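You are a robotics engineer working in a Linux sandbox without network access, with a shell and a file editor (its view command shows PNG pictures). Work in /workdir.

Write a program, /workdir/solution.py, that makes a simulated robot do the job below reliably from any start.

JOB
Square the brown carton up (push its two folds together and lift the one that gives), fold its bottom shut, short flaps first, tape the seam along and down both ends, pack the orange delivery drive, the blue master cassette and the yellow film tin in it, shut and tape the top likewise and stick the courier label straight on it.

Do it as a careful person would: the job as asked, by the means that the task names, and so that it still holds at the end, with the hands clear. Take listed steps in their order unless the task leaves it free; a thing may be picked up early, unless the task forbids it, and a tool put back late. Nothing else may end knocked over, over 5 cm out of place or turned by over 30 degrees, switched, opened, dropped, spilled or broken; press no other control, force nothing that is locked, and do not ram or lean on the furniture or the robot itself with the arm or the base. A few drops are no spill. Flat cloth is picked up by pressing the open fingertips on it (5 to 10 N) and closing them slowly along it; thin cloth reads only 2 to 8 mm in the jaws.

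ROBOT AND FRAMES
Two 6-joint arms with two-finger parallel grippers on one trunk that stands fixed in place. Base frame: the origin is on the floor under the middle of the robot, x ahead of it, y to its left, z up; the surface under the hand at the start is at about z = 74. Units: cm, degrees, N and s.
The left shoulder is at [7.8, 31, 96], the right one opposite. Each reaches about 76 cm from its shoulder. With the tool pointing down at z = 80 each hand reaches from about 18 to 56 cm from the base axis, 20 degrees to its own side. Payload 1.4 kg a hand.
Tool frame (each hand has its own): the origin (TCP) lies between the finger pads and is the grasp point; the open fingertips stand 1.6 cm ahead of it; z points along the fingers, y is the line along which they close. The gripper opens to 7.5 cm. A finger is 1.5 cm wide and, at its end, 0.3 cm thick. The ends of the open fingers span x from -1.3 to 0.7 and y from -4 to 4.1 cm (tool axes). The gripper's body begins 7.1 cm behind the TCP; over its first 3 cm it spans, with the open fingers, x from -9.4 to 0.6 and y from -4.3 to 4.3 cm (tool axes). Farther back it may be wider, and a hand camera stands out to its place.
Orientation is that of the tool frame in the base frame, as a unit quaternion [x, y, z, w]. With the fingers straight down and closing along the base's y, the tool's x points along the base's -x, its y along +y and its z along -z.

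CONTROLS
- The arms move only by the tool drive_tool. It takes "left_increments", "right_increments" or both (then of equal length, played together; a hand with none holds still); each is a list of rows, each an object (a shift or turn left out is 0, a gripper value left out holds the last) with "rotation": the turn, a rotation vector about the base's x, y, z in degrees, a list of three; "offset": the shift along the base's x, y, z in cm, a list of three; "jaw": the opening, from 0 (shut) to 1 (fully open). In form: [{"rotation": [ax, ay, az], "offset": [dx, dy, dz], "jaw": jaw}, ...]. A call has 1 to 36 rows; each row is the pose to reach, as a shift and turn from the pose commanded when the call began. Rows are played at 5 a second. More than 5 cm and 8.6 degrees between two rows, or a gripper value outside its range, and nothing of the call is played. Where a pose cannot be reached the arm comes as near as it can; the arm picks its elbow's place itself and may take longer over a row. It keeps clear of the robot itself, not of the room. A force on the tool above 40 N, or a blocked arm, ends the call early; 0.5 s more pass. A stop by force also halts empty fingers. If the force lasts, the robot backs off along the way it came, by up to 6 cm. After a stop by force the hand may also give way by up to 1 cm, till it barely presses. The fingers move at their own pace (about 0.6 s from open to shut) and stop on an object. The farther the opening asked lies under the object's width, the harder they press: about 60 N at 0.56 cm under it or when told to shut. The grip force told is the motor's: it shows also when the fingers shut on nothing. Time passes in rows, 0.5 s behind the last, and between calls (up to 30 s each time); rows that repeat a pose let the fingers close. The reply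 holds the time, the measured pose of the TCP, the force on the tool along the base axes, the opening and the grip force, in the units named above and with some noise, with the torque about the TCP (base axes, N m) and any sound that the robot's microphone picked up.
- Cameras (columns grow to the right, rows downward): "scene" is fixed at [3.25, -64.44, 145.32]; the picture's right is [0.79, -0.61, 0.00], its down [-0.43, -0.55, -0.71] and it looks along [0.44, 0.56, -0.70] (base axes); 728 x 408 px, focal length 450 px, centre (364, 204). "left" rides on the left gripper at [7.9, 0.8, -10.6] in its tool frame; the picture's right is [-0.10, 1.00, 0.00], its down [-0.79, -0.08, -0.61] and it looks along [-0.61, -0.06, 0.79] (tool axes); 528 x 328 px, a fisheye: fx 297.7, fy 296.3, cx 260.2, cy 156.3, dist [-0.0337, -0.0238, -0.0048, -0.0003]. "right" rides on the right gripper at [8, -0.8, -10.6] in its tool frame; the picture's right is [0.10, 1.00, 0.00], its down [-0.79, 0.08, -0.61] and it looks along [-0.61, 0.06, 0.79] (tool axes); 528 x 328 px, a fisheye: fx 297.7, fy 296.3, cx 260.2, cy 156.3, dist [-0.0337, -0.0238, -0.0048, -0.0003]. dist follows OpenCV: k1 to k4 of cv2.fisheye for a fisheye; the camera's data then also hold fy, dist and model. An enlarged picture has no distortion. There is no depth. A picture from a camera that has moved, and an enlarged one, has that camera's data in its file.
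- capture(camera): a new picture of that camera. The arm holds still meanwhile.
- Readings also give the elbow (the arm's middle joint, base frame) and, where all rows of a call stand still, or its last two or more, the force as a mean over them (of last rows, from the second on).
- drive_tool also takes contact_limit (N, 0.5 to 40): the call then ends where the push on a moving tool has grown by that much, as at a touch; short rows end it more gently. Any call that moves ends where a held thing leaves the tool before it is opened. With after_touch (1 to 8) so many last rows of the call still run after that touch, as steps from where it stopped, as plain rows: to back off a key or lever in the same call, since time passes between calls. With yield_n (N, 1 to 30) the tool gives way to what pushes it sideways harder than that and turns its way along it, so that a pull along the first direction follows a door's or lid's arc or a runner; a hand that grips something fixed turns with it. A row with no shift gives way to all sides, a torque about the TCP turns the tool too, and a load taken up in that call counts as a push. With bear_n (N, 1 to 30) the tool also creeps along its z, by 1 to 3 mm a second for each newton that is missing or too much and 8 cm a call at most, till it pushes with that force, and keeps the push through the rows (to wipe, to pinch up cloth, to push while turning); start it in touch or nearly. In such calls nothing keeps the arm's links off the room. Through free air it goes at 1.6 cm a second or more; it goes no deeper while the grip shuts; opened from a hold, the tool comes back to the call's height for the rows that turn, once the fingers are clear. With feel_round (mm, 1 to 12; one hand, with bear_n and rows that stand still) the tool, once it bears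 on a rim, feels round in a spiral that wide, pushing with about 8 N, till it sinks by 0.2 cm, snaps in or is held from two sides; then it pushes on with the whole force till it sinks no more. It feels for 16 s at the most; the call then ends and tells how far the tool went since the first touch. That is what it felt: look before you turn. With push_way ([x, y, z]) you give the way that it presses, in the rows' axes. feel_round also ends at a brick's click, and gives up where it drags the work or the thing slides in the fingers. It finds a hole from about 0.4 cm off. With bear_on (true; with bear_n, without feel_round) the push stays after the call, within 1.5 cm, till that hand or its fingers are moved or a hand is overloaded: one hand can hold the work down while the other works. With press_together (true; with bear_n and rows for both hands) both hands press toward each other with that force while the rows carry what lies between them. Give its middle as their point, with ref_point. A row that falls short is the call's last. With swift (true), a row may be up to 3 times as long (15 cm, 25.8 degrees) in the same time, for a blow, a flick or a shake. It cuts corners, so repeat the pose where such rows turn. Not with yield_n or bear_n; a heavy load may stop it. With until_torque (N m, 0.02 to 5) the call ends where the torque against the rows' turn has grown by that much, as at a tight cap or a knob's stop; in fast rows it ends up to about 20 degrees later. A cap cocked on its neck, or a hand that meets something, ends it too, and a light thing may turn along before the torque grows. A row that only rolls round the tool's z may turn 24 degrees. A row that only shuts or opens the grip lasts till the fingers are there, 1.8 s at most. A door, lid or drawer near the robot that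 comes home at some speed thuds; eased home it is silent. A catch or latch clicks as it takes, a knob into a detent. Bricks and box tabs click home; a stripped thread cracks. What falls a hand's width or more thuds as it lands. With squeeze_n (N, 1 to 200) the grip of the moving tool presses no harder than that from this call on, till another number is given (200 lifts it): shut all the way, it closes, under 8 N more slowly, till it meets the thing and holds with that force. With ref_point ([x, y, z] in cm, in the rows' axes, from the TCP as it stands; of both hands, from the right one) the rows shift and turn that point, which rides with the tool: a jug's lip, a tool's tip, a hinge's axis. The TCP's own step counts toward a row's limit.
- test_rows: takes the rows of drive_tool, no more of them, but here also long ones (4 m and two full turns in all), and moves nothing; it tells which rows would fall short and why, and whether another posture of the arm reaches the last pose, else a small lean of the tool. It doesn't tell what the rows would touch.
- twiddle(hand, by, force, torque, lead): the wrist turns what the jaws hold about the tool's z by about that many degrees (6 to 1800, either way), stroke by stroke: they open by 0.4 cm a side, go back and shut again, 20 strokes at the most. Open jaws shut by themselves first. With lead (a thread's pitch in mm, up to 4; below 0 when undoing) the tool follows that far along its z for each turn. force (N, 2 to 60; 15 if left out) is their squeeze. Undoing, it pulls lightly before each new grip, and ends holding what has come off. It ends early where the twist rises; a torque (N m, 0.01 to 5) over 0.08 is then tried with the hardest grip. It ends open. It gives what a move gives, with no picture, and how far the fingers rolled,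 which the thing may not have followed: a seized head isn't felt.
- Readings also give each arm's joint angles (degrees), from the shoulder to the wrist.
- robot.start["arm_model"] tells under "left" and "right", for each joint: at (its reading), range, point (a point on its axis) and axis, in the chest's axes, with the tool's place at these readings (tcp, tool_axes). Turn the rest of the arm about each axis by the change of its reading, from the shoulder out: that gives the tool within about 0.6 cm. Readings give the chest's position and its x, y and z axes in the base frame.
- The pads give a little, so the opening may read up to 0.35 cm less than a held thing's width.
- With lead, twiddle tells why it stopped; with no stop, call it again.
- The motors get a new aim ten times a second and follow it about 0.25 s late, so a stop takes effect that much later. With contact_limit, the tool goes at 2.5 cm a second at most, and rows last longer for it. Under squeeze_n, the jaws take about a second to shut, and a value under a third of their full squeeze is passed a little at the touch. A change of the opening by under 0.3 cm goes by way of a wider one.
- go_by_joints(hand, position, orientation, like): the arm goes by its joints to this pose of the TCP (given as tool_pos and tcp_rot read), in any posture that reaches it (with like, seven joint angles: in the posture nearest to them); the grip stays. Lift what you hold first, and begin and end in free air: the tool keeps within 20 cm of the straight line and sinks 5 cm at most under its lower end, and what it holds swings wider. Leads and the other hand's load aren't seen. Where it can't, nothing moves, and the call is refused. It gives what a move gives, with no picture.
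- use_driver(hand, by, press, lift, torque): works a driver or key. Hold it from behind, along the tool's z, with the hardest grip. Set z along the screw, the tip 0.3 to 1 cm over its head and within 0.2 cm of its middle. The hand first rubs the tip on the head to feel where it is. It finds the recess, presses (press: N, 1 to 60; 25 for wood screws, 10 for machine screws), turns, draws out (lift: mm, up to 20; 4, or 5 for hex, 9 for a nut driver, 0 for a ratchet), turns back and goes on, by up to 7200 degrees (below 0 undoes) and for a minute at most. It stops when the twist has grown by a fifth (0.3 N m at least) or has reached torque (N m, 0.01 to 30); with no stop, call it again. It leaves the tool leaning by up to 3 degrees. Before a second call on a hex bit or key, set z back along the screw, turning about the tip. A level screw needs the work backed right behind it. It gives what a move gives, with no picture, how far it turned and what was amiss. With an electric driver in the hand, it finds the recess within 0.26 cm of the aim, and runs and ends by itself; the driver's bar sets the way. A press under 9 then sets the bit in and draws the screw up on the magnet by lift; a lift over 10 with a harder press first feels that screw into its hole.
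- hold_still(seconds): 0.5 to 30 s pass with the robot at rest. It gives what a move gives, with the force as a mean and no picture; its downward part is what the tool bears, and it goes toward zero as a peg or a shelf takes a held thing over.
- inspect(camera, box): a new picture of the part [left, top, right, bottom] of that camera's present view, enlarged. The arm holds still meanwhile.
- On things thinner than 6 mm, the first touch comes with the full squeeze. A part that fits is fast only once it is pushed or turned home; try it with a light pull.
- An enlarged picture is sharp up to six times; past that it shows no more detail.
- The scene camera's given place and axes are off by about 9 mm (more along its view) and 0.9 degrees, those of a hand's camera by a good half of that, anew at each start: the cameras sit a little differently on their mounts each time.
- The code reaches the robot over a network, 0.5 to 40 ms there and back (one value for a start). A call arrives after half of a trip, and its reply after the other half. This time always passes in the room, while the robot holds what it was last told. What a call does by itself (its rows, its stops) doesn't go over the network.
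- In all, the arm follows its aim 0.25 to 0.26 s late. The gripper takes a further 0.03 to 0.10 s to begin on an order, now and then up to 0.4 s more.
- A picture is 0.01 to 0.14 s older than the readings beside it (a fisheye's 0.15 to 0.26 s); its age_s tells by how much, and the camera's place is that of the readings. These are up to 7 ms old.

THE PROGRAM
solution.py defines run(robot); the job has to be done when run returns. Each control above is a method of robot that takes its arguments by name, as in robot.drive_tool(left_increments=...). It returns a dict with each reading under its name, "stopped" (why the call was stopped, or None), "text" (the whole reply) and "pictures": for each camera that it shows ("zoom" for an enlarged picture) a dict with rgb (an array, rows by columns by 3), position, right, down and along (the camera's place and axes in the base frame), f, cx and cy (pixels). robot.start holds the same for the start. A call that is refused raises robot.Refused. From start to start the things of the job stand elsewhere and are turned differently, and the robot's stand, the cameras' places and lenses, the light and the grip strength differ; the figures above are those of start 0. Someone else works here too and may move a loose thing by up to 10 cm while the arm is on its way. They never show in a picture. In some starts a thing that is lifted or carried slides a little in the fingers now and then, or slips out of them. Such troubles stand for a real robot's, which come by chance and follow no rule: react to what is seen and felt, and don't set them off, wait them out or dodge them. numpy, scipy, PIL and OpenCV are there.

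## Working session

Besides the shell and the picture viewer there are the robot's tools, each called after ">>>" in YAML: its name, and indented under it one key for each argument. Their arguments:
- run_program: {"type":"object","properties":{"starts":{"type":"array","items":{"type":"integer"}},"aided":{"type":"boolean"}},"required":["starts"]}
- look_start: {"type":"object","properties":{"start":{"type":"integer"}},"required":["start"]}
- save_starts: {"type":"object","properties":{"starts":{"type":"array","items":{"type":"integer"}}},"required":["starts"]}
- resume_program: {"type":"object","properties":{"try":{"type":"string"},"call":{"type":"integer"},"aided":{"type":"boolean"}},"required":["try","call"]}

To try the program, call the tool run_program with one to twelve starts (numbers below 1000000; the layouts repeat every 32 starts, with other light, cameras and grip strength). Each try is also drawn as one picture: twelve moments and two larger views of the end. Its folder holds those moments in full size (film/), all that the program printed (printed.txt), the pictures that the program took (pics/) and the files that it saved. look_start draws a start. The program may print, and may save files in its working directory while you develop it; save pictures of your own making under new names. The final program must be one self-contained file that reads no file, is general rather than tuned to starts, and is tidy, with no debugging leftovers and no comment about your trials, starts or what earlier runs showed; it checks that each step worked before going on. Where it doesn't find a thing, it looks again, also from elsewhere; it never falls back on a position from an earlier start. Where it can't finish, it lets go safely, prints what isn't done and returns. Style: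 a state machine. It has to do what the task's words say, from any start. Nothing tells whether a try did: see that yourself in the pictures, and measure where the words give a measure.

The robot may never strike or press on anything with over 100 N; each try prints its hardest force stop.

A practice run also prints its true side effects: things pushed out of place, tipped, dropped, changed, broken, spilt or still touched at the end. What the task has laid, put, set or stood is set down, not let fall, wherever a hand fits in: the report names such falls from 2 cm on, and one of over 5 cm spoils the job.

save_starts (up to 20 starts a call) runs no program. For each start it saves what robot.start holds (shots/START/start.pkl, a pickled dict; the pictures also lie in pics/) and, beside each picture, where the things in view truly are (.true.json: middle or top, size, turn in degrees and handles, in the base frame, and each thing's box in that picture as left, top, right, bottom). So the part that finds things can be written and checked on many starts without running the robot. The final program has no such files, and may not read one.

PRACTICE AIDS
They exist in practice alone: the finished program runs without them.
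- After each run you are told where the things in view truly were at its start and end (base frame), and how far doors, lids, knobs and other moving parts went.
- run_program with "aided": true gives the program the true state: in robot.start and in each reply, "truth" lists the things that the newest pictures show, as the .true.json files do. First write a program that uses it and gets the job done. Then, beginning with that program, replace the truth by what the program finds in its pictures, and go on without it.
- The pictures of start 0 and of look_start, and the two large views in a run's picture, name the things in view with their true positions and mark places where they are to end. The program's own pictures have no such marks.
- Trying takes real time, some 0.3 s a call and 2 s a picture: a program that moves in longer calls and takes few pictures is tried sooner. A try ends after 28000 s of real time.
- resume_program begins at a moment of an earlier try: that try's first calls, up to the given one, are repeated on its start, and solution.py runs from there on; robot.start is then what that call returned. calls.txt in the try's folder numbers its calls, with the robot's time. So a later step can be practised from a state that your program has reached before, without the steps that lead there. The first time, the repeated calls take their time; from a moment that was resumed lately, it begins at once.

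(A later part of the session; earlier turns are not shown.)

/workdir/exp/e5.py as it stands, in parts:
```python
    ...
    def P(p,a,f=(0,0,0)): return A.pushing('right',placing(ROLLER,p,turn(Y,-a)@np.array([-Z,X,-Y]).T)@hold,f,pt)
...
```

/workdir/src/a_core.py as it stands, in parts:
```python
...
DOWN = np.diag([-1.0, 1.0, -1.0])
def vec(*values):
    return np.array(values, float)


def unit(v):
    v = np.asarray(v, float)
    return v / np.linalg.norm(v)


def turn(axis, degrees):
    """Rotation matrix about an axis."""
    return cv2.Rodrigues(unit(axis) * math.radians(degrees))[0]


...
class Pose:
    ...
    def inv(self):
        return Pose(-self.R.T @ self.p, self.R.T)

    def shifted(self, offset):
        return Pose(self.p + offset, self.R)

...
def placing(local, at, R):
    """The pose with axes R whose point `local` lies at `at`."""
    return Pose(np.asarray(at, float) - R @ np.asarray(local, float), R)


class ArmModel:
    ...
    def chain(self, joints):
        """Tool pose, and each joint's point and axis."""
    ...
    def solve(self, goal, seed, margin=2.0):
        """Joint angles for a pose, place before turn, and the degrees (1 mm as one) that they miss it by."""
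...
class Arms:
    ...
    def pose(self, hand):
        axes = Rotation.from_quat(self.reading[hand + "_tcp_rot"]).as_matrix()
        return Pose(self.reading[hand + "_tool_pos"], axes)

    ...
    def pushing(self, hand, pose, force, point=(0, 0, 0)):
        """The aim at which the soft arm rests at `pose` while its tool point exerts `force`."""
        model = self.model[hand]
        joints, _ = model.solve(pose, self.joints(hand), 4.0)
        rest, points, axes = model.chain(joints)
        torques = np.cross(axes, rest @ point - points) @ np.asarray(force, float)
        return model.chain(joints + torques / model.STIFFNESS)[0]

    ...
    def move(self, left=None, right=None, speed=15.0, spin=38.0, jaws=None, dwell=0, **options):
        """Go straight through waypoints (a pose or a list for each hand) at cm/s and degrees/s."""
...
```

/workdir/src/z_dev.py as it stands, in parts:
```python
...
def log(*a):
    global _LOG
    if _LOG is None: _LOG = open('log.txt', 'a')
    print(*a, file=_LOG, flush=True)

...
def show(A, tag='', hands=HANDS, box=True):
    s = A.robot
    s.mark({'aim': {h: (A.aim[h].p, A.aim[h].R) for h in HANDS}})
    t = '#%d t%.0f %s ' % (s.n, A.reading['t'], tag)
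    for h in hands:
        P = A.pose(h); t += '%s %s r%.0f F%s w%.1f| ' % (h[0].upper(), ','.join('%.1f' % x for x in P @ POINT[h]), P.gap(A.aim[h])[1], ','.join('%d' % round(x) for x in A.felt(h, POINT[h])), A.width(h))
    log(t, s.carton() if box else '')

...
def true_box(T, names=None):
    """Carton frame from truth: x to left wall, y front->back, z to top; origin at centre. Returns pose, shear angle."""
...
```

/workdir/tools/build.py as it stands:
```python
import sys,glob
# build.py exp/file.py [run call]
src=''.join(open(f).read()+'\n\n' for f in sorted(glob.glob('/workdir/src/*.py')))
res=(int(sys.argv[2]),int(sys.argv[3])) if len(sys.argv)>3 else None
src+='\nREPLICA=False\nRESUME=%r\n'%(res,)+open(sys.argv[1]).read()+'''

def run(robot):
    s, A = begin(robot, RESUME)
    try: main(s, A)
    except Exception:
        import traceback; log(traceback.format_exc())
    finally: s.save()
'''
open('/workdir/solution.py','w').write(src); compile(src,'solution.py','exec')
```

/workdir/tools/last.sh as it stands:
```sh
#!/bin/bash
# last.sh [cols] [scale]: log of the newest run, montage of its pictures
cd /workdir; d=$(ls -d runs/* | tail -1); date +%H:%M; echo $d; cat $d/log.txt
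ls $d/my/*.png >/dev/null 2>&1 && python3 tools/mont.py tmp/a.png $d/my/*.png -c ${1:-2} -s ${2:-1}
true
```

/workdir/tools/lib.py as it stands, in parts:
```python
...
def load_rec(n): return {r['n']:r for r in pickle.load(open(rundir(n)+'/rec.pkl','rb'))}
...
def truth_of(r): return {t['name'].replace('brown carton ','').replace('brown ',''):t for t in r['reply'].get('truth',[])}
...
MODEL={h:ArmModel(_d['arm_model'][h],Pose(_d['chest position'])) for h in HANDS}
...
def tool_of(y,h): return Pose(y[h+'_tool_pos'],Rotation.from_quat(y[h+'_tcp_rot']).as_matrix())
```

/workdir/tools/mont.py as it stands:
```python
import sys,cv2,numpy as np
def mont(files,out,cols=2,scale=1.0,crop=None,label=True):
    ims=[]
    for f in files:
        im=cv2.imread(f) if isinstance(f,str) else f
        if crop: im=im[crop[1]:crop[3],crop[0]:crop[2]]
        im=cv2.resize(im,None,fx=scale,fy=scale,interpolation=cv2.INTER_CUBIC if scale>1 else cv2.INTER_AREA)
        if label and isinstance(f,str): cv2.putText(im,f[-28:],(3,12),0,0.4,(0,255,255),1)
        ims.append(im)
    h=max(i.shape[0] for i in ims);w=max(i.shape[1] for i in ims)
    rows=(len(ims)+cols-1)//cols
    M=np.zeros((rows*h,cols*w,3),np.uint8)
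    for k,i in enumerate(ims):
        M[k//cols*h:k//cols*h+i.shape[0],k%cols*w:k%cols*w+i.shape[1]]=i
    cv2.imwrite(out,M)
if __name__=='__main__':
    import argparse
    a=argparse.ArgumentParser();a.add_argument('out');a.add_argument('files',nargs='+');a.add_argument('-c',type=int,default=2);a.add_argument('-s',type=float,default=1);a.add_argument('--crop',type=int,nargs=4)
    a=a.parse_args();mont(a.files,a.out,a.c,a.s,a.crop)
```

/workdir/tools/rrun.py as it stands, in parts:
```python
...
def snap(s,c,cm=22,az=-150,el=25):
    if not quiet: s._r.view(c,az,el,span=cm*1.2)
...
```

View /workdir/tmp/a.png

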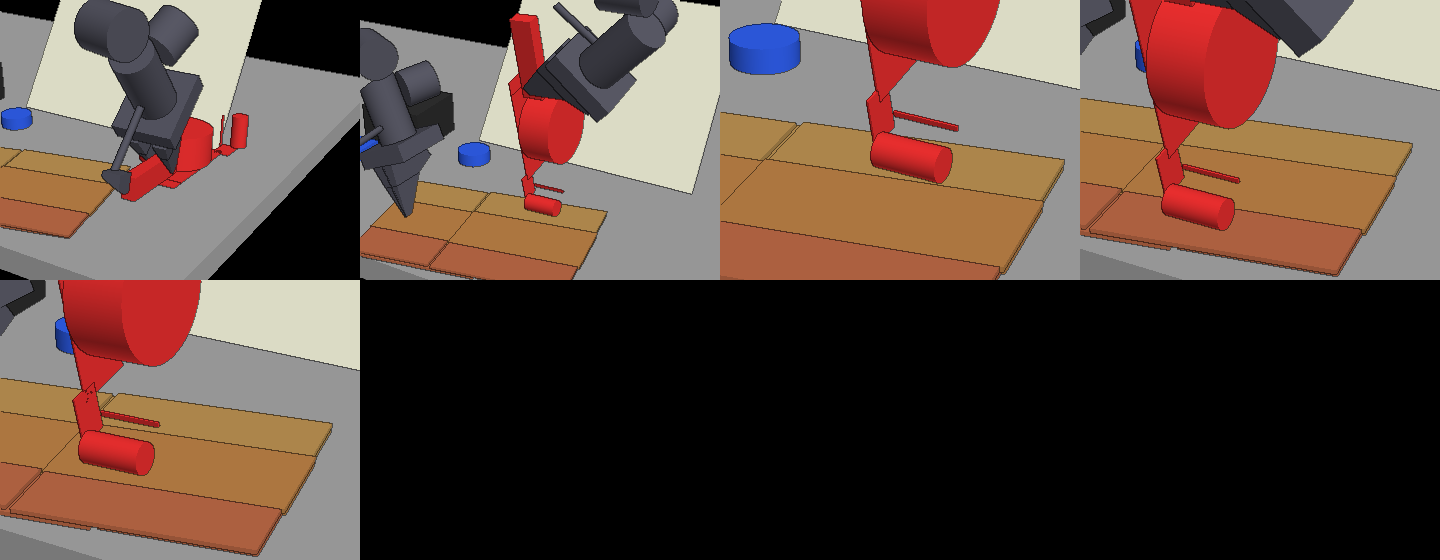

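>>> run_program:
  starts: [7]
  aided: true

```text
start 7: the program ran to its end; ended at 29 s after 22 calls; force stops 0; side effects: cc carton left is still touched; cc gun is still touched; picture: runs/013_start7/film.png
truly, at the start (base frame, cm): brown carton middle [38.5, -2.8, 74.2], turned -79.0 degrees; orange delivery drive middle [51.6, 28.0, 75.0], turned -88.0 degrees; brown carton inside top [34.4, -3.6, 80.8], turned -79.0 degrees; blue master cassette middle [37.4, 24.3, 74.8], turned -139.0 degrees; yellow film tin middle [60.0, 6.1, 75.0], turned -176.0 degrees; courier label middle [59.3, 22.2, 81.5], turned -86.0 degrees; brown carton front bottom flap middle [30.5, -4.3, 74.2], turned to 0.0 degrees (shut 90.0, open 0.0); brown carton back bottom flap middle [32.9, -17.1, 75.0], turned to 0.0 degrees (shut 90.0, open 0.0); brown carton left bottom flap middle [30.2, -0.8, 74.8], turned to 0.0 degrees (shut 90.0, open 0.0); brown carton back wall middle [40.9, -15.5, 75.0], turned to 178.0 degrees (shut 90.0, open 0.0); brown carton left wall middle [37.8, 0.7, 74.8], turned to 2.0 degrees (shut 90.0, open 0.0); brown carton right bottom flap middle [34.0, -20.4, 74.4], turned to -0.0 degrees (shut 90.0, open 0.0); brown carton right wall middle [41.6, -19.0, 74.4], turned to 2.0 degrees (shut 90.0, open 0.0); brown carton front top flap middle [46.5, -1.2, 74.2], turned to 0.0 degrees (shut 90.0, open 0.0); brown carton left top flap middle [45.4, 2.1, 74.8], turned to 0.0 degrees (shut 90.0, open 0.0); brown carton back top flap middle [48.9, -14.0, 75.0], turned to 0.0 degrees (shut 90.0, open 0.0)
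truly, at the end (base frame, cm): brown carton middle [38.5, -2.8, 74.2], turned -79.0 degrees; orange delivery drive middle [51.6, 28.0, 75.0], turned -88.0 degrees; brown carton inside top [34.4, -3.6, 80.8], turned -79.0 degrees; blue master cassette middle [37.4, 24.3, 74.8], turned -139.0 degrees; yellow film tin middle [60.0, 6.1, 75.0], turned -176.0 degrees; courier label middle [59.3, 22.2, 81.5], turned -86.0 degrees; brown carton left wall middle [37.8, 0.7, 74.8], turned to 2.0 degrees (shut 90.0, open 0.0); red tape gun middle [32.3, -16.6, 94.6], turned -32.0 degrees; brown carton left top flap middle [45.4, 2.1, 74.8], turned to 0.0 degrees (shut 90.0, open 0.0); brown carton left bottom flap middle [30.2, -0.8, 74.8], turned to 0.0 degrees (shut 90.0, open 0.0); brown carton front top flap middle [46.5, -1.3, 74.2], turned to 0.1 degrees (shut 90.0, open 0.0); brown carton front bottom flap middle [30.5, -4.3, 74.2], turned to 0.1 degrees (shut 90.0, open 0.0); brown carton back wall middle [40.9, -15.5, 75.0], turned to 178.0 degrees (shut 90.0, open 0.0); brown carton back top flap middle [48.9, -14.0, 75.0], turned to 0.3 degrees (shut 90.0, open 0.0); brown carton back bottom flap middle [32.9, -17.1, 75.0], turned to 0.6 degrees (shut 90.0, open 0.0); brown carton right wall middle [41.6, -19.0, 74.4], turned to 2.0 degrees (shut 90.0, open 0.0)
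truly, parts that move: brown carton front bottom flap turns from 90 (shut) to 0 (open) degrees: 0 at the start, 0 to 0.1 on the way, 0.1 at the end; brown carton back bottom flap turns from 90 (shut) to 0 (open) degrees: 0 at the start, 0 to 0.6 on the way, 0.6 at the end; brown carton left bottom flap turns from 90 (shut) to 0 (open) degrees: 0 at the start, 0 to 0 on the way, 0 at the end; brown carton back wall turns from 90 (shut) to 0 (open) degrees: 178 at the start, 178 to 178 on the way, 178 at the end; brown carton left wall turns from 90 (shut) to 0 (open) degrees: 2 at the start, 2 to 2 on the way, 2 at the end; brown carton right bottom flap turns from 90 (shut) to 0 (open) degrees: -0 at the start, -0.1 to -0 on the way, -0.1 at the end; brown carton right wall turns from 90 (shut) to 0 (open) degrees: 2 at the start, 2 to 2 on the way, 2 at the end; brown carton front top flap turns from 90 (shut) to 0 (open) degrees: 0 at the start, 0 to 0.1 on the way, 0.1 at the end
```

```bash
cd /workdir && tools/last.sh 2 0.8 | cut -c1-260
```

```text
03:53
runs/013_start7
#2 t5 at R 44.2,-37.7,76.2 r1 F-2,0,3 w4.5|  
    F [1.2 0.1 2.8] [-0.01, 0.1, -0.07] exp [ 48.73 -35.73  77.17] {'centre': [48.7, -35.6, 76.9], 'yaw': 4.0, 'tilt': 0, 'handles': [[39.5, -38.0, 76.9]]}
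{'name': 'red tape gun', 'centre': [48.7, -35.6, 76.9], 'size': [30.7, 12.5, 5.8], 'yaw': 4.0, 'tilt': 0, 'foot_top_z': [74.0, 79.8], 'handles': [[39.5, -38.0, 76.9]]} ['carton', 'orange delivery drive', 'inside', 'blue master cassette', 'yellow film tin', 'co
#3 t6 shut R 44.1,-37.8,76.1 r0 F-1,0,2 w2.2|  
    F [-0.8  0.1  1.1] [-0.06, -0.09, -0.05] exp [ 48.69 -35.74  77.08] {'centre': [48.6, -35.3, 76.9], 'yaw': 4.0, 'tilt': 0, 'handles': [[39.4, -37.7, 76.9]]}
#5 t8 up R 41.6,-37.3,83.5 r7 F0,0,-6 w2.2|  
    F [ 2.4 -0.5 -6.5] [-0.17, 0.22, 0.01] exp [ 46.3  -35.3   83.94] {'centre': [46.1, -34.8, 83.6], 'yaw': 4.0, 'tilt': 7, 'handles': [[37.0, -37.2, 84.7]]}
#7 t14 over R 45.0,-16.4,78.0 r4 F0,0,-4 w2.2|  
    F [-0.3 -1.1 -4. ] [0.11, 0.12, 0.06] exp [ 47.1  -15.7   92.83] {'centre': [47.1, -16.7, 92.4], 'yaw': -33.0, 'tilt': 85, 'handles': [[44.0, -15.9, 101.4]]}
#10 t18 z77.5 R 45.9,-16.1,76.7 r3 F-1,-1,0 w2.2|  
    F [-0.6  0.3  0.1] [-0.06, 0.2, 0.01] exp [ 47.63 -15.6   91.58] {'centre': [47.6, -16.5, 91.2], 'yaw': -26.0, 'tilt': 85, 'handles': [[44.3, -15.8, 100.1]]}
#11 t19 z76.3 R 46.5,-15.3,76.7 r1 F-1,-2,3 w2.2|  
    F [-3.2  0.2  2.5] [-0.2, 0.2, -0.01] exp [ 47.88 -15.22  91.57] {'centre': [47.8, -16.1, 91.3], 'yaw': -14.0, 'tilt': 87, 'handles': [[44.4, -15.6, 100.1]]}
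#12 t20 z75.5 R 47.0,-14.6,76.7 r1 F-1,-2,4 w2.2|  
    F [-1.5 -0.6  3.3] [-0.17, 0.18, 0.0] exp [ 48.16 -14.89  91.6 ] {'centre': [48.2, -15.8, 91.3], 'yaw': -7.0, 'tilt': 88, 'handles': [[44.6, -15.6, 100.1]]}
#14 t21 x44.0 R 45.3,-14.3,76.8 r3 F0,-1,3 w2.2|  
    F [ 3.9 -0.2  1.3] [0.09, -0.07, -0.02] exp [ 45.94 -14.65  91.78] {'centre': [46.0, -15.6, 91.3], 'yaw': -3.0, 'tilt': 89, 'handles': [[42.1, -15.5, 100.0]]}
#15 t22 x40.0 R 41.4,-14.3,76.8 r3 F0,-1,3 w2.2|  
    F [ 4.5 -0.4  2.5] [0.01, -0.04, -0.06] exp [ 42.01 -14.72  91.77] {'centre': [42.0, -15.5, 91.3], 'yaw': -2.0, 'tilt': 89, 'handles': [[38.1, -15.5, 100.0]]}
#16 t24 x36.0 R 37.5,-14.2,76.8 r3 F0,-1,4 w2.2|  
    F [ 3.1 -0.7  3.6] [-0.11, 0.01, -0.08] exp [ 38.04 -14.7   91.79] {'centre': [38.1, -15.5, 91.3], 'yaw': -2.0, 'tilt': 89, 'handles': [[34.0, -15.5, 99.9]]}
#17 t25 x32.0 R 33.7,-13.9,76.8 r3 F0,0,2 w2.2|  
    F [ 2.4 -1.3  4.7] [-0.05, -0.06, -0.01] exp [ 34.14 -14.45  91.77] {'centre': [34.3, -15.4, 91.3], 'yaw': -1.0, 'tilt': 90, 'handles': [[30.2, -15.4, 99.9]]}
#19 t27 z78.0 R 30.3,-15.6,76.7 r3 F0,2,-5 w2.2|  
    F [ 0.4  0.3 -4.4] [0.08, 0.11, 0.02] exp [ 32.3  -15.27  91.57] {'centre': [32.3, -16.2, 91.1], 'yaw': -23.0, 'tilt': 86, 'handles': [[29.1, -15.7, 100.1]]}
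#20 t29 z82.0 R 30.3,-16.3,80.3 r4 F0,1,-5 w2.2|  
    F [-0.2  0.3 -4.9] [0.09, 0.11, -0.02] exp [ 32.37 -15.65  95.07] {'centre': [32.3, -16.6, 94.6], 'yaw': -32.0, 'tilt': 85, 'handles': [[29.3, -15.8, 103.6]]}
[('red tape gun', {'name': 'red tape gun', 'centre': [32.3, -16.6, 94.6], 'size': [30.7, 12.5, 5.8], 'yaw': -32.0, 'tilt': 85, 'foot_top_z': [78.3, 110.9], 'handles': [[29.2, -15.8, 103.6]]})]
```

View /workdir/tmp/a.png

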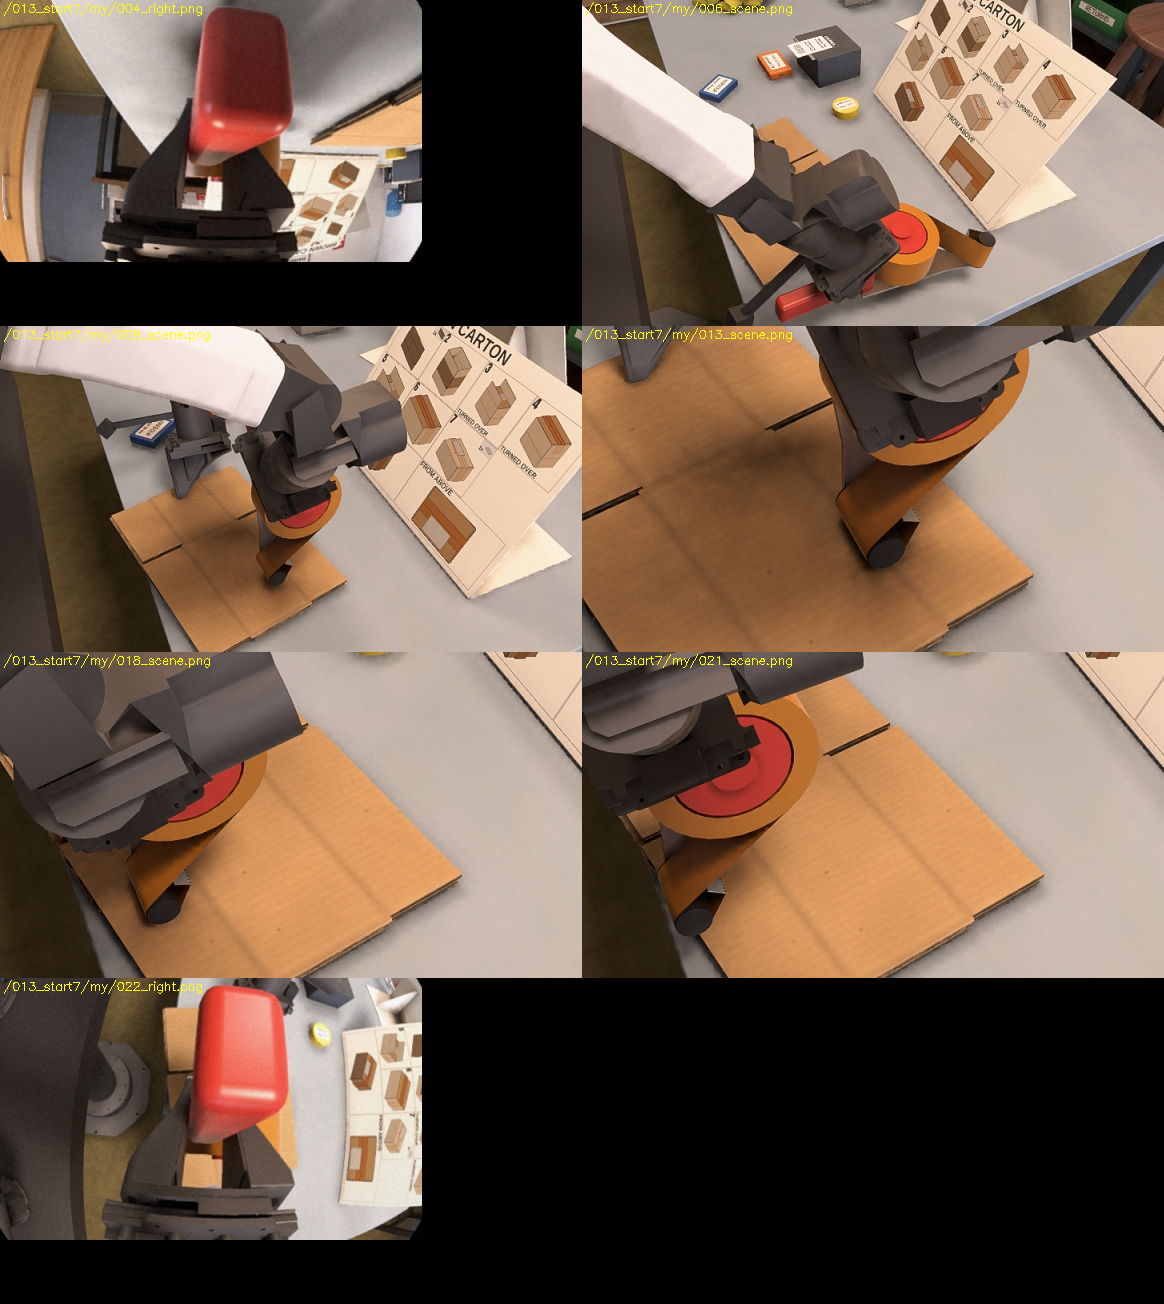

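```bash
cd /workdir
cat > exp/e6.py <<'E'
TIP=vec(-0.3,0,1.6)
def main(s,A):
    B,th=true_box(s.T); log(B.p,th)
    u=-B.R[:,0]; u[2]=0; u=unit(u); w=np.cross(Z,u); Rz=np.array([w,-u,Z]).T
    def E(ang): return u*math.cos(math.radians(ang))+Z*math.sin(math.radians(ang))
    a=B.p-10*u-6.5*E(th)
    def H(h,p,b,phi=12,f=(0,0,0)):
        sg=1 if h=='left' else -1
        return A.pushing(h,placing(TIP,p,Rz@turn(Y,-phi)@turn(X,-sg*b)@DOWN),f,TIP)
    def at(th,fl,out=0,f=0,lv=2.5):
        n=E(th-90); c,sn=math.cos(math.radians(fl)),math.sin(math.radians(fl)); o=-w*(4.45+lv*c+0.5*sn)
        return dict(left=H('left',a+2.5*E(th)+o+n*(lv*sn-0.6*c-out),25,f=f*E(25)),right=H('right',a+20*u+11.5*E(th)+o-n*(lv*sn-0.6*c-out),max(25,105-th),f=-f*E(25)))
    A.move(left=A.aim['left'].shifted(8*Z),right=A.aim['right'].shifted(3*Z))
    k=at(th,0,2); A.move(left=k['left'].shifted(5*Z),right=k['right'].shifted(6*Z)); A.move(**k,speed=8); show(A,'near')
    for t in (48,62,76,90):
        A.move(**at(t,0,f=2.5),speed=4); show(A,'th%d'%t)
    snap(s,B.p,16)
    for fl in (30,60,90):
        A.move(**at(90,fl,f=1.5),speed=4); show(A,'fl%d'%fl)
    snap(s,B.p,16)
    A.move(left=A.aim['left'].shifted(-6*w),right=A.aim['right'].shifted(-6*w),speed=4); show(A,'off'); snap(s,B.p,16)
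    s.capture(camera='right')
E
python3 tools/build.py exp/e6.py 7 21
```

```text
(no output)
```

>>> resume_program:
  try: "007_start7"
  call: 21
  aided: true

```text
start 7: the program ran to its end; ended at 40 s after 15 calls; force stops 0; side effects: cc carton left bottom is still touched; cc carton right bottom is still touched; picture: runs/014_start7/film.png
truly, at the start (base frame, cm): brown carton middle [38.5, -2.8, 74.2], turned -79.0 degrees; orange delivery drive middle [51.6, 28.0, 75.0], turned -88.0 degrees; brown carton inside top [34.4, -3.6, 80.8], turned -79.0 degrees; blue master cassette middle [37.4, 24.3, 74.8], turned -139.0 degrees; yellow film tin middle [60.0, 6.1, 75.0], turned -176.0 degrees; courier label middle [59.3, 22.2, 81.5], turned -86.0 degrees; brown carton front bottom flap middle [30.5, -4.3, 74.2], turned to 0.0 degrees (shut 90.0, open 0.0); brown carton back bottom flap middle [32.9, -17.1, 75.0], turned to 0.0 degrees (shut 90.0, open 0.0); brown carton left bottom flap middle [30.2, -0.8, 74.8], turned to 0.0 degrees (shut 90.0, open 0.0); brown carton back wall middle [40.9, -15.5, 75.0], turned to 178.0 degrees (shut 90.0, open 0.0); brown carton left wall middle [37.8, 0.7, 74.8], turned to 2.0 degrees (shut 90.0, open 0.0); brown carton right bottom flap middle [34.0, -20.4, 74.4], turned to -0.0 degrees (shut 90.0, open 0.0); brown carton right wall middle [41.6, -19.0, 74.4], turned to 2.0 degrees (shut 90.0, open 0.0); brown carton front top flap middle [46.5, -1.2, 74.2], turned to 0.0 degrees (shut 90.0, open 0.0); brown carton left top flap middle [45.4, 2.1, 74.8], turned to 0.0 degrees (shut 90.0, open 0.0); brown carton back top flap middle [48.9, -14.0, 75.0], turned to 0.0 degrees (shut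 90.0, open 0.0)
truly, at the end (base frame, cm): brown carton middle [37.6, -2.8, 74.5], turned -85.0 degrees; orange delivery drive middle [51.6, 28.0, 75.0], turned -88.0 degrees; blue master cassette middle [37.4, 24.3, 74.8], turned -139.0 degrees; yellow film tin middle [60.0, 6.1, 75.0], turned -176.0 degrees; courier label middle [59.3, 22.2, 81.5], turned -86.0 degrees; brown carton left bottom flap middle [28.8, 6.0, 80.7], turned to 6.4 degrees (shut 90.0, open 0.0); brown carton right bottom flap middle [30.4, -13.5, 80.7], turned to 8.0 degrees (shut 90.0, open 0.0); brown carton left wall middle [36.4, 7.0, 81.1], turned to 87.3 degrees (shut 90.0, open 0.0); brown carton right wall middle [38.1, -13.3, 81.1], turned to 87.3 degrees (shut 90.0, open 0.0); brown carton back bottom flap middle [28.8, -4.1, 87.3], turned to -0.0 degrees (shut 90.0, open 0.0); brown carton front bottom flap middle [29.5, -3.5, 74.2], turned to 2.8 degrees (shut 90.0, open 0.0); brown carton back wall middle [36.9, -3.4, 87.8], turned to 92.7 degrees (shut 90.0, open 0.0); brown carton left top flap middle [44.1, 7.7, 81.6], turned to 0.0 degrees (shut 90.0, open 0.0); brown carton right top flap middle [45.8, -12.6, 81.6], turned to -0.0 degrees (shut 90.0, open 0.0); brown carton back top flap middle [45.0, -2.7, 88.3], turned to -0.0 degrees (shut 90.0, open 0.0); brown carton front top flap middle [45.7, -2.1, 74.9], turned to 0.2 degrees (shut 90.0, open 0.0)
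truly, parts that move: brown carton front bottom flap turns from 90 (shut) to 0 (open) degrees: 0 at the start, 0 to 2.8 on the way, 2.8 at the end; brown carton back bottom flap turns from 90 (shut) to 0 (open) degrees: 0 at the start, 0 to 0 on the way, -0 at the end; brown carton left bottom flap turns from 90 (shut) to 0 (open) degrees: 0 at the start, 0 to 6.4 on the way, 6.4 at the end; brown carton back wall turns from 90 (shut) to 0 (open) degrees: 178 at the start, 75.2 to 178 on the way, 92.7 at the end; brown carton left wall turns from 90 (shut) to 0 (open) degrees: 2 at the start, 2 to 104.8 on the way, 87.3 at the end; brown carton right bottom flap turns from 90 (shut) to 0 (open) degrees: -0 at the start, -0 to 8.2 on the way, 8 at the end; brown carton right wall turns from 90 (shut) to 0 (open) degrees: 2 at the start, 2 to 104.8 on the way, 87.3 at the end; brown carton front top flap turns from 90 (shut) to 0 (open) degrees: 0 at the start, 0 to 0.2 on the way, 0.2 at the end
```

```bash
cd /workdir && tools/last.sh 2 0.7 | cut -c1-260
```

```text
03:56
runs/014_start7
[39.3  -5.57 79.68] 48.3
#24 t30 near L 29.8,7.2,78.7 r0 F0,1,2 w0.0| R 35.3,-21.9,81.8 r0 F0,0,0 w0.0|  box 39.3,-5.6,79.3 y10 r0 p90 th48
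#25 t31 th48 L 30.9,4.7,78.3 r0 F-1,2,3 w0.0| R 34.6,-20.2,82.7 r0 F0,0,-1 w0.0|  box 39.3,-5.2,79.3 y9 r0 p90 th48
#26 t32 th62 L 30.9,5.1,78.5 r0 F-1,1,2 w0.0| R 34.8,-18.4,84.4 r2 F1,-1,0 w0.0|  box 39.2,-4.4,80.2 y10 r-2 p89 th54 bot 3/1/0/0
#27 t34 th76 L 30.7,5.9,78.6 r1 F-1,2,3 w0.0| R 34.2,-16.0,85.5 r2 F1,-2,-1 w0.0|  box 38.8,-3.3,80.6 y8 r-1 p90 th68 bot 5/1/0/0
#28 t35 th90 L 30.2,6.8,78.0 r2 F0,1,0 w0.0| R 33.3,-13.1,85.8 r2 F0,-1,-2 w0.0|  box 38.5,-2.1,80.8 y7 r-0 p90 th83 bot 4/1/0/0
#30 t36 fl30 L 30.2,6.7,77.4 r2 F0,3,1 w0.0| R 33.4,-12.2,85.9 r2 F0,-2,0 w0.0|  box 38.5,-1.8,80.9 y8 r-0 p90 th89 bot 4/2/0/0
#31 t37 fl60 L 30.7,6.3,77.3 r4 F-1,4,4 w0.0| R 34.4,-12.3,85.8 r5 F1,-6,2 w0.0|  box 39.3,-2.0,80.9 y9 r0 p90 th88 bot 5/7/0/0
#32 t38 fl90 L 31.5,6.3,77.3 r5 F-2,6,6 w0.0| R 35.2,-12.4,85.8 r7 F0,-8,3 w0.0|  box 40.2,-2.1,80.9 y8 r0 p90 th87 bot 5/8/0/0
  #34 left hand out of reach, approached as far as the arm can: row 7 (row 7: the arm would meet the robot's body; short by 0.9 cm and 0.0 degrees)
#34 t40 off L 29.1,5.6,77.2 r0 F0,0,0 w0.0| R 31.3,-13.0,85.8 r8 F2,-8,3 w0.0|  box 37.2,-3.1,81.1 y5 r-0 p87 th87 bot 6/8/2/0
```

View /workdir/tmp/a.png

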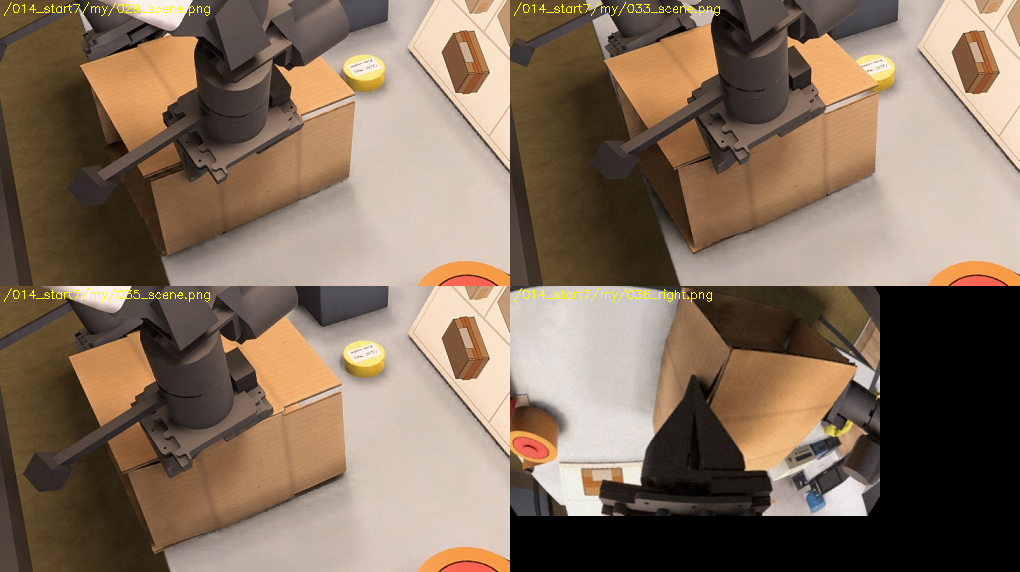

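```bash
cd /workdir && cat > exp/e7.py <<'E'
TIP=vec(-0.3,0,1.6)
def main(s,A):
    B,th=true_box(s.T)
    u=-B.R[:,0]; u[2]=0; u=unit(u); w=np.cross(Z,u); Rz=np.array([w,-u,Z]).T
    def H(h,p,b,phi=12,f=(0,0,0)):
        sg=1 if h=='left' else -1
        return A.pushing(h,placing(TIP,p,Rz@turn(Y,-phi)@turn(X,-sg*b)@DOWN),f,TIP)
    d=6*w+8*u; l=A.pose('left')@TIP+d; r=A.pose('right')@TIP+d; e=unit(r-l)
    def rep(t):
        show(A,t); B,th=true_box(s.T,s.fresh); log('   ',B.inv()@(A.pose('left')@TIP),B.inv()@(A.pose('right')@TIP))
    A.move(left=H('left',l,25,f=3*e),right=H('right',r,25,f=-3*e),speed=6); rep('moved')
    A.move(left=H('left',l,48,30,f=2*e),right=H('right',r,48,30,f=-2*e),speed=6); rep('tilted')
    for k,j in ((1,0.2),(2,0.8),(2.7,1.8),(3,3)):
        A.move(left=H('left',l+k*u+j*w,48,30+j*7,f=2*e),right=H('right',r-k*u+j*w,48,30+j*7,f=-2*e),speed=4); rep('in%d'%k)
    snap(s,B.p+d,16)
    A.move(left=A.aim['left'].shifted(-4*w-5*u),right=A.aim['right'].shifted(-4*w+5*u),speed=4); rep('off')
E
python3 tools/build.py exp/e7.py 14 32
```

```text
(no output)
```

>>> resume_program:
  try: "014_start7"
  call: 32
  aided: true

```text
start 7: the program ran to its end; ended at 49 s after 8 calls; force stops 0; side effects: cc carton right bottom is still touched; picture: runs/015_start7/film.png
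truly, at the start (base frame, cm): brown carton middle [38.5, -2.8, 74.2], turned -79.0 degrees; orange delivery drive middle [51.6, 28.0, 75.0], turned -88.0 degrees; brown carton inside top [34.4, -3.6, 80.8], turned -79.0 degrees; blue master cassette middle [37.4, 24.3, 74.8], turned -139.0 degrees; yellow film tin middle [60.0, 6.1, 75.0], turned -176.0 degrees; courier label middle [59.3, 22.2, 81.5], turned -86.0 degrees; brown carton front bottom flap middle [30.5, -4.3, 74.2], turned to 0.0 degrees (shut 90.0, open 0.0); brown carton back bottom flap middle [32.9, -17.1, 75.0], turned to 0.0 degrees (shut 90.0, open 0.0); brown carton left bottom flap middle [30.2, -0.8, 74.8], turned to 0.0 degrees (shut 90.0, open 0.0); brown carton back wall middle [40.9, -15.5, 75.0], turned to 178.0 degrees (shut 90.0, open 0.0); brown carton left wall middle [37.8, 0.7, 74.8], turned to 2.0 degrees (shut 90.0, open 0.0); brown carton right bottom flap middle [34.0, -20.4, 74.4], turned to -0.0 degrees (shut 90.0, open 0.0); brown carton right wall middle [41.6, -19.0, 74.4], turned to 2.0 degrees (shut 90.0, open 0.0); brown carton front top flap middle [46.5, -1.2, 74.2], turned to 0.0 degrees (shut 90.0, open 0.0); brown carton left top flap middle [45.4, 2.1, 74.8], turned to 0.0 degrees (shut 90.0, open 0.0); brown carton back top flap middle [48.9, -14.0, 75.0], turned to 0.0 degrees (shut 90.0, open 0.0)
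truly, at the end (base frame, cm): brown carton middle [52.1, -5.6, 74.2], turned -101.0 degrees; orange delivery drive middle [51.6, 28.0, 75.0], turned -88.0 degrees; blue master cassette middle [37.4, 24.3, 74.8], turned -139.0 degrees; yellow film tin middle [60.4, 7.2, 75.0], turned 179.0 degrees; courier label middle [59.3, 22.2, 81.5], turned -86.0 degrees; brown carton right bottom flap middle [42.1, -17.3, 80.0], turned to 6.0 degrees (shut 90.0, open 0.0); brown carton left bottom flap middle [45.7, 2.4, 80.0], turned to 0.8 degrees (shut 90.0, open 0.0); brown carton front bottom flap middle [44.1, -4.1, 74.2], turned to -0.0 degrees (shut 90.0, open 0.0); brown carton right wall middle [49.6, -19.0, 79.8], turned to 58.1 degrees (shut 90.0, open 0.0); brown carton back bottom flap middle [42.8, -10.9, 85.6], turned to -0.6 degrees (shut 90.0, open 0.0); brown carton back wall middle [50.8, -12.3, 85.6], turned to 121.9 degrees (shut 90.0, open 0.0); brown carton left wall middle [53.3, 1.0, 80.0], turned to 58.1 degrees (shut 90.0, open 0.0); brown carton right top flap middle [57.2, -20.4, 79.8], turned to -0.0 degrees (shut 90.0, open 0.0); red tape gun middle [48.7, -35.6, 76.9], turned 4.0 degrees; brown carton back top flap middle [58.8, -13.8, 85.6], turned to 0.0 degrees (shut 90.0, open 0.0); brown carton left top flap middle [60.9, -0.4, 80.0], turned to 0.3 degrees (shut 90.0, open 0.0)
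truly, parts that move: brown carton front bottom flap turns from 90 (shut) to 0 (open) degrees: 0 at the start, -0.2 to 0.8 on the way, -0 at the end; brown carton back bottom flap turns from 90 (shut) to 0 (open) degrees: 0 at the start, -0.6 to 0 on the way, -0.6 at the end; brown carton left bottom flap turns from 90 (shut) to 0 (open) degrees: 0 at the start, 0 to 5.9 on the way, 0.8 at the end; brown carton back wall turns from 90 (shut) to 0 (open) degrees: 178 at the start, 81.4 to 178 on the way, 121.9 at the end; brown carton left wall turns from 90 (shut) to 0 (open) degrees: 2 at the start, 2 to 98.6 on the way, 58.1 at the end; brown carton right bottom flap turns from 90 (shut) to 0 (open) degrees: -0 at the start, -0 to 19.5 on the way, 6 at the end; brown carton right wall turns from 90 (shut) to 0 (open) degrees: 2 at the start, 2 to 98.6 on the way, 58.1 at the end; brown carton front top flap turns from 90 (shut) to 0 (open) degrees: 0 at the start, 0 to 0 on the way, 0 at the end
```

```bash
cd /workdir && tools/last.sh 2 0.7 | cut -c1-260
```

```text
03:57
runs/015_start7
#33 t41 moved L 39.3,-0.5,77.5 r5 F0,3,0 w0.0| R 42.1,-19.6,85.6 r4 F1,-4,1 w0.0|  box 47.6,-9.1,80.9 y6 r-0 p90 th90 bot 5/5/0/0
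    [ 9.36 -3.38 -7.35] [-9.93  4.65 -6.56]
#34 t42 tilted L 39.1,-0.9,77.9 r2 F0,2,0 w0.0| R 42.3,-19.3,85.9 r2 F0,-3,1 w0.0|  box 48.4,-8.4,82.1 y11 r-8 p90 th90 bot 4/4/0/0
    [ 9.56 -3.01 -7.81] [-10.     2.51  -8.05]
#35 t43 in1 L 38.9,-1.2,77.1 r4 F-2,4,2 w0.0| R 42.4,-18.7,85.5 r2 F0,-3,1 w0.0|  box 48.6,-8.1,81.8 y11 r-6 p90 th94 bot 5/6/0/0
    [ 9.07 -3.77 -8.2 ] [-9.65  2.6  -8.03]
#36 t44 in2 L 39.9,-1.5,76.8 r5 F-3,7,3 w0.0| R 43.2,-18.1,85.4 r3 F0,-4,1 w0.0|  box 49.3,-7.9,81.7 y11 r-6 p89 th98 bot 5/11/0/0
    [ 8.67 -3.95 -8.05] [-9.07  2.74 -7.97]
#37 t45 in2 L 41.2,-1.5,76.4 r7 F-3,8,2 w0.0| R 44.8,-17.8,85.2 r5 F1,-5,1 w0.0|  box 50.3,-7.6,81.6 y15 r-5 p89 th98 bot 5/15/0/0
    [ 8.69 -4.37 -7.31] [-8.71  2.94 -7.92]
#38 t46 in3 L 42.1,-1.6,76.2 r8 F-5,8,2 w0.0| R 46.1,-17.5,85.3 r6 F1,-6,1 w0.0|  box 51.2,-7.3,81.6 y18 r-4 p89 th99 bot 5/19/0/0
    [ 8.67 -4.62 -6.99] [-8.41  3.25 -8.02]
#40 t49 off L 37.6,0.2,78.5 r1 F1,-1,-1 w0.0| R 41.1,-20.9,85.3 r1 F1,1,-1 w0.0|  box 51.5,-9.0,79.9 y-11 r0 p90 th58 bot 0/6/0/0
    [  6.46  -1.4  -15.27] [-13.65   5.37  -8.03]
```

```bash
cd /workdir && cat > tmp/an.py <<'E'
exec(open('/workdir/tools/lib.py').read())
TIP=vec(-.3,0,1.6)
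rec=load_rec(15)
for n in range(26,41):
    y=rec[n]['reply']
    if 'left_tool_pos' not in y: continue
    T=truth_of(rec[n]); B,th=true_box(T); P=B.inv()@tool_of(y,'left')
    print(n,'th%.0f'%th,[T.get(k+' bottom flap',{}).get('now') for k in('left','right','front','back')],'F',np.round(y['left_force']),np.round(y['right_force']),'z',P.R[:,2],'x',P.R[:,0],'cam z %.1f'%(tool_of(y,'left')@vec(8.7,.8,-11.6))[2],np.round(y['left_joint angles']))
E
python3 tmp/an.py; python3 tools/mont.py tmp/a.png runs/015_start7/my/*.png $(ls runs/015_start7/film/* | tail -5) -c 2 -s 0.7; ls runs/015_start7/film
```

```text
26 th54 [3.5, 1.2, 0.4, -0.0] F [ 2. -0.  0.] [ 3. -2. -0.] z [-0.44 -0.87  0.2 ] x [-0.02 -0.22 -0.98] cam z 87.4 [ 35.  16.   0. 139.  -5.  79.  45.]
27 th68 [5.9, 1.7, 0.5, -0.0] F [-1.  3.  3.] [-1. -2.  0.] z [-0.45 -0.87  0.21] x [-0.04 -0.22 -0.98] cam z 87.5 [ 34.  15.   0. 140.  -4.  79.  44.]
28 th83 [4.2, 1.8, 0.7, -0.0] F [-0. -0.  2.] [ 0. -2. -0.] z [-0.44 -0.87  0.22] x [-0.07 -0.22 -0.97] cam z 87.1 [ 33.  15.   0. 142.  -5.  79.  44.]
30 th89 [4.4, 2.0, 0.7, -0.0] F [-3.  5.  2.] [ 1. -3. -0.] z [-0.41 -0.89  0.22] x [-0.06 -0.22 -0.97] cam z 86.8 [ 34.  17.   0. 140.  -3.  81.  44.]
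31 th88 [5.3, 7.6, 0.7, -0.0] F [-4. 10.  5.] [ 1. -8.  1.] z [-0.4  -0.89  0.21] x [-0.05 -0.21 -0.98] cam z 86.9 [ 34.  18.   0. 138.  -1.  82.  45.]
32 th87 [5.7, 8.2, 0.7, -0.0] F [-4.  9.  5.] [-1. -8.  1.] z [-0.38 -0.9   0.2 ] x [-0.05 -0.19 -0.98] cam z 87.1 [ 34.  20.   0. 135.   1.  82.  45.]
33 th90 [5.4, 5.1, 0.7, -0.0] F [-3.  6.  0.] [-2. -4. -1.] z [-0.42 -0.88  0.23] x [-0.07 -0.22 -0.97] cam z 86.9 [ 35.  35.   0. 110.   9.  80.  44.]
34 th90 [4.0, 4.5, 0.8, 0.0] F [1. 1. 1.] [ 1. -3.  1.] z [-0.68 -0.66  0.32] x [ 0.08 -0.51 -0.86] cam z 80.2 [ 32.  35.   0. 135. -43.  70.  38.]
35 th94 [5.3, 6.5, 0.7, 0.0] F [-1.  5.  1.] [ 4. -4.  0.] z [-0.68 -0.66  0.33] x [ 0.08 -0.51 -0.86] cam z 79.6 [ 33.  36.   0. 134. -43.  72.  38.]
36 th98 [5.8, 11.8, 0.7, 0.0] F [-1.  5.  1.] [ 2. -6.  2.] z [-0.67 -0.64  0.36] x [ 0.08 -0.55 -0.83] cam z 78.8 [ 34.  37.   0. 134. -45.  76.  37.]
37 th98 [5.9, 15.5, 0.6, 0.0] F [-2.  7.  2.] [-1. -6.  1.] z [-0.7 -0.6  0.4] x [ 0.11 -0.64 -0.76] cam z 77.1 [ 35.  40.   0. 134. -51.  80.  34.]
38 th99 [5.8, 19.5, -0.1, 0.0] F [0. 7. 5.] [ 2. -7. -2.] z [-0.74 -0.54  0.41] x [ 0.15 -0.72 -0.68] cam z 75.5 [ 36.  42.   0. 134. -58.  83.  29.]
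40 th58 [0.8, 6.0, -0.0, -0.6] F [ 0.  0. -2.] [-1.  0. -1.] z [-0.55 -0.38  0.74] x [-0.23 -0.79 -0.57] cam z 76.0 [ 37.  39.   0. 148. -74.  81.  28.]
00_23s.png
01_23s.png
02_30s.png
03_30s.png
04_35s.png
05_35s.png
06_41s.png
07_41s.png
08_46s.png
09_46s.png
10_49s.png
11_49s.png
```

View /workdir/tmp/a.png

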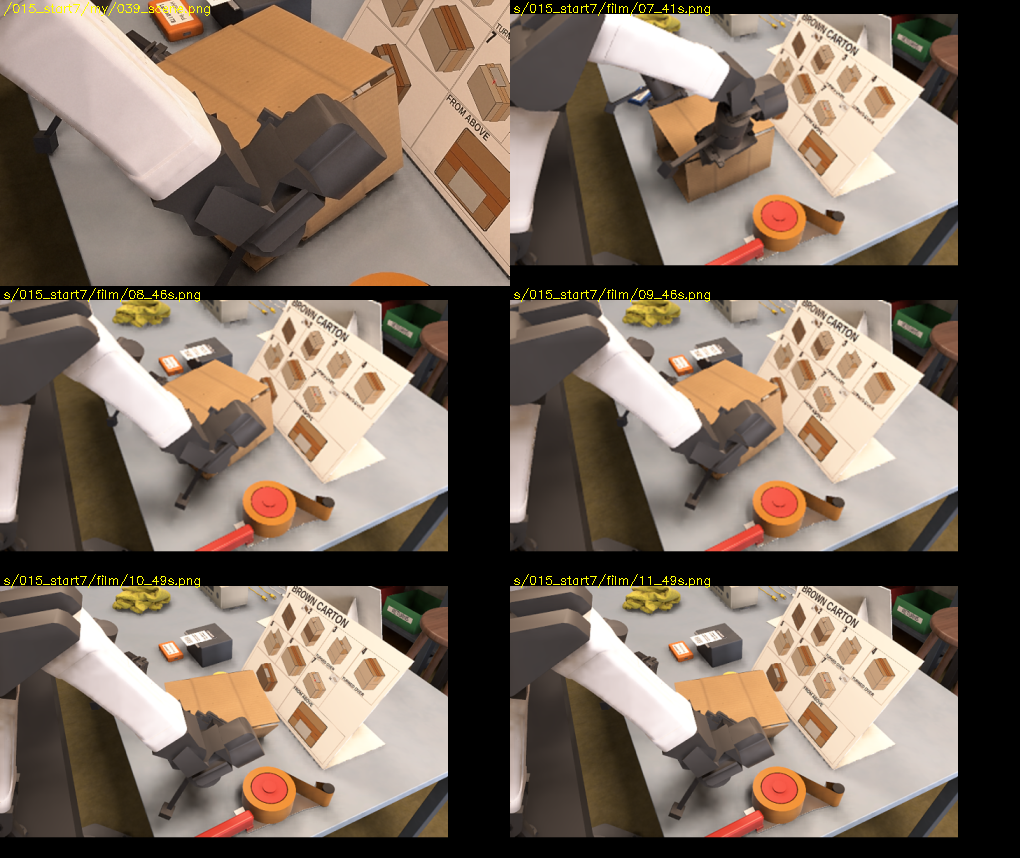

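```bash
cd /workdir && cat >> tools/lib.py <<'E'
TIP=vec(-.3,0,1.6)
def feas(h,P,seed=None,floor=74.5):
    M=MODEL[h]; q,miss=M.solve(P,M.at if seed is None else seed,4.0)
    if miss>0.5: return None,'ik'
    _,pts,_=M.chain(q)
    balls=[(P@vec(8.7,0,-11.6),2.0),(P@vec(-4.4,0,-14),3.2),(P@vec(-4.4,0,-19),3.5),(pts[3],4.5),(pts[4],4)]+[(P@vec(x,y,-8),.5) for x in(1,-10) for y in(-4.5,4.5)]
    for p,r in balls:
        if p[2]-r<floor: return None,'table'
        if np.hypot(max(p[0]-13,0),max(p[2]-89,0))<r+.5: return None,'body'
    return q,''
E
cat > tmp/an.py <<'E'
exec(open('/workdir/tools/lib.py').read())
for b in (30,45):
  for z in (80,85,89):
    print('b',b,'z',z)
    for cy in (0,-8,-16):
        o=''
        for cx in (30,34,38,42,46,50,54):
            ok=[ph for ph in range(-50,100,5) if all(feas(h,placing(TIP,(cx,cy+sg*10.5,z),turn(Y,-ph)@turn(X,-sg*b)@DOWN))[0] is not None for h,sg in(('left',1),('right',-1)))]
            o+=' x%d:%3d..%2d'%(cx,min(ok),max(ok)) if ok else ' -'
        print('  y%3d'%cy,o)
E
python3 tmp/an.py
```

```text
b 30 z 80
  y  0  x30:-50..45 x34:-45..60 x38:-35..65 x42:-30..65 x46:-20..65 x50:-10..65 x54:  0..65
  y -8  x30:-50..40 x34:-40..50 x38:-35..60 x42:-25..65 x46:-15..65 x50: -5..65 x54:  5..65
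  y-16  x30:-45..45 x34:-35..55 x38:-30..65 x42:-20..65 x46:-10..65 x50:  0..65 x54: 10..65
b 30 z 85
  y  0  x30:-45..45 x34:-40..60 x38:-30..70 x42:-25..75 x46:-15..75 x50: -5..80 x54:  0..85
  y -8  x30:-40..45 x34:-35..55 x38:-25..65 x42:-20..75 x46:-15..75 x50: -5..80 x54:  5..80
  y-16  x30:-35..45 x34:-30..60 x38:-20..70 x42:-15..75 x46: -5..75 x50:  5..80 x54: 15..85
b 30 z 89
  y  0  x30:-40..60 x34:-35..65 x38:-25..80 x42:-20..80 x46:-10..80 x50: -5..85 x54:  5..90
  y -8  x30:-35..45 x34:-30..60 x38:-20..70 x42:-15..80 x46:-10..80 x50:  0..85 x54: 10..85
  y-16  x30:-25..60 x34:-20..65 x38:-15..75 x42:-10..80 x46: -5..80 x50:  5..85 x54: 15..85
b 45 z 80
  y  0  x30:-45..45 x34:-45..55 x38:-45..60 x42:-35..60 x46:-25..60 x50:-15..60 x54: -5..60
  y -8  x30:-45..45 x34:-45..60 x38:-35..60 x42:-30..60 x46:-20..60 x50:-10..60 x54:  0..60
  y-16  x30:-45..60 x34:-35..60 x38:-25..60 x42:-20..60 x46:-10..60 x50: -5..60 x54:  5..60
b 45 z 85
  y  0  x30:-50..50 x34:-45..65 x38:-40..70 x42:-30..75 x46:-20..75 x50:-15..80 x54:  0..85
  y -8  x30:-45..50 x34:-40..60 x38:-30..70 x42:-25..75 x46:-15..80 x50:-10..80 x54:  0..85
  y-16  x30:-35..70 x34:-25..75 x38:-20..75 x42:-15..80 x46: -5..80 x50:  0..85 x54: 10..85
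b 45 z 89
  y  0  x30:-50..55 x34:-40..65 x38:-35..75 x42:-25..80 x46:-20..85 x50:-10..85 x54:  0..90
  y -8  x30:-40..55 x34:-30..65 x38:-25..80 x42:-20..80 x46:-10..85 x50: -5..85 x54:  5..90
  y-16  x30:-25..75 x34:-20..80 x38:-15..85 x42:-10..85 x46:  0..85 x50:  5..85 x54: 10..90
```

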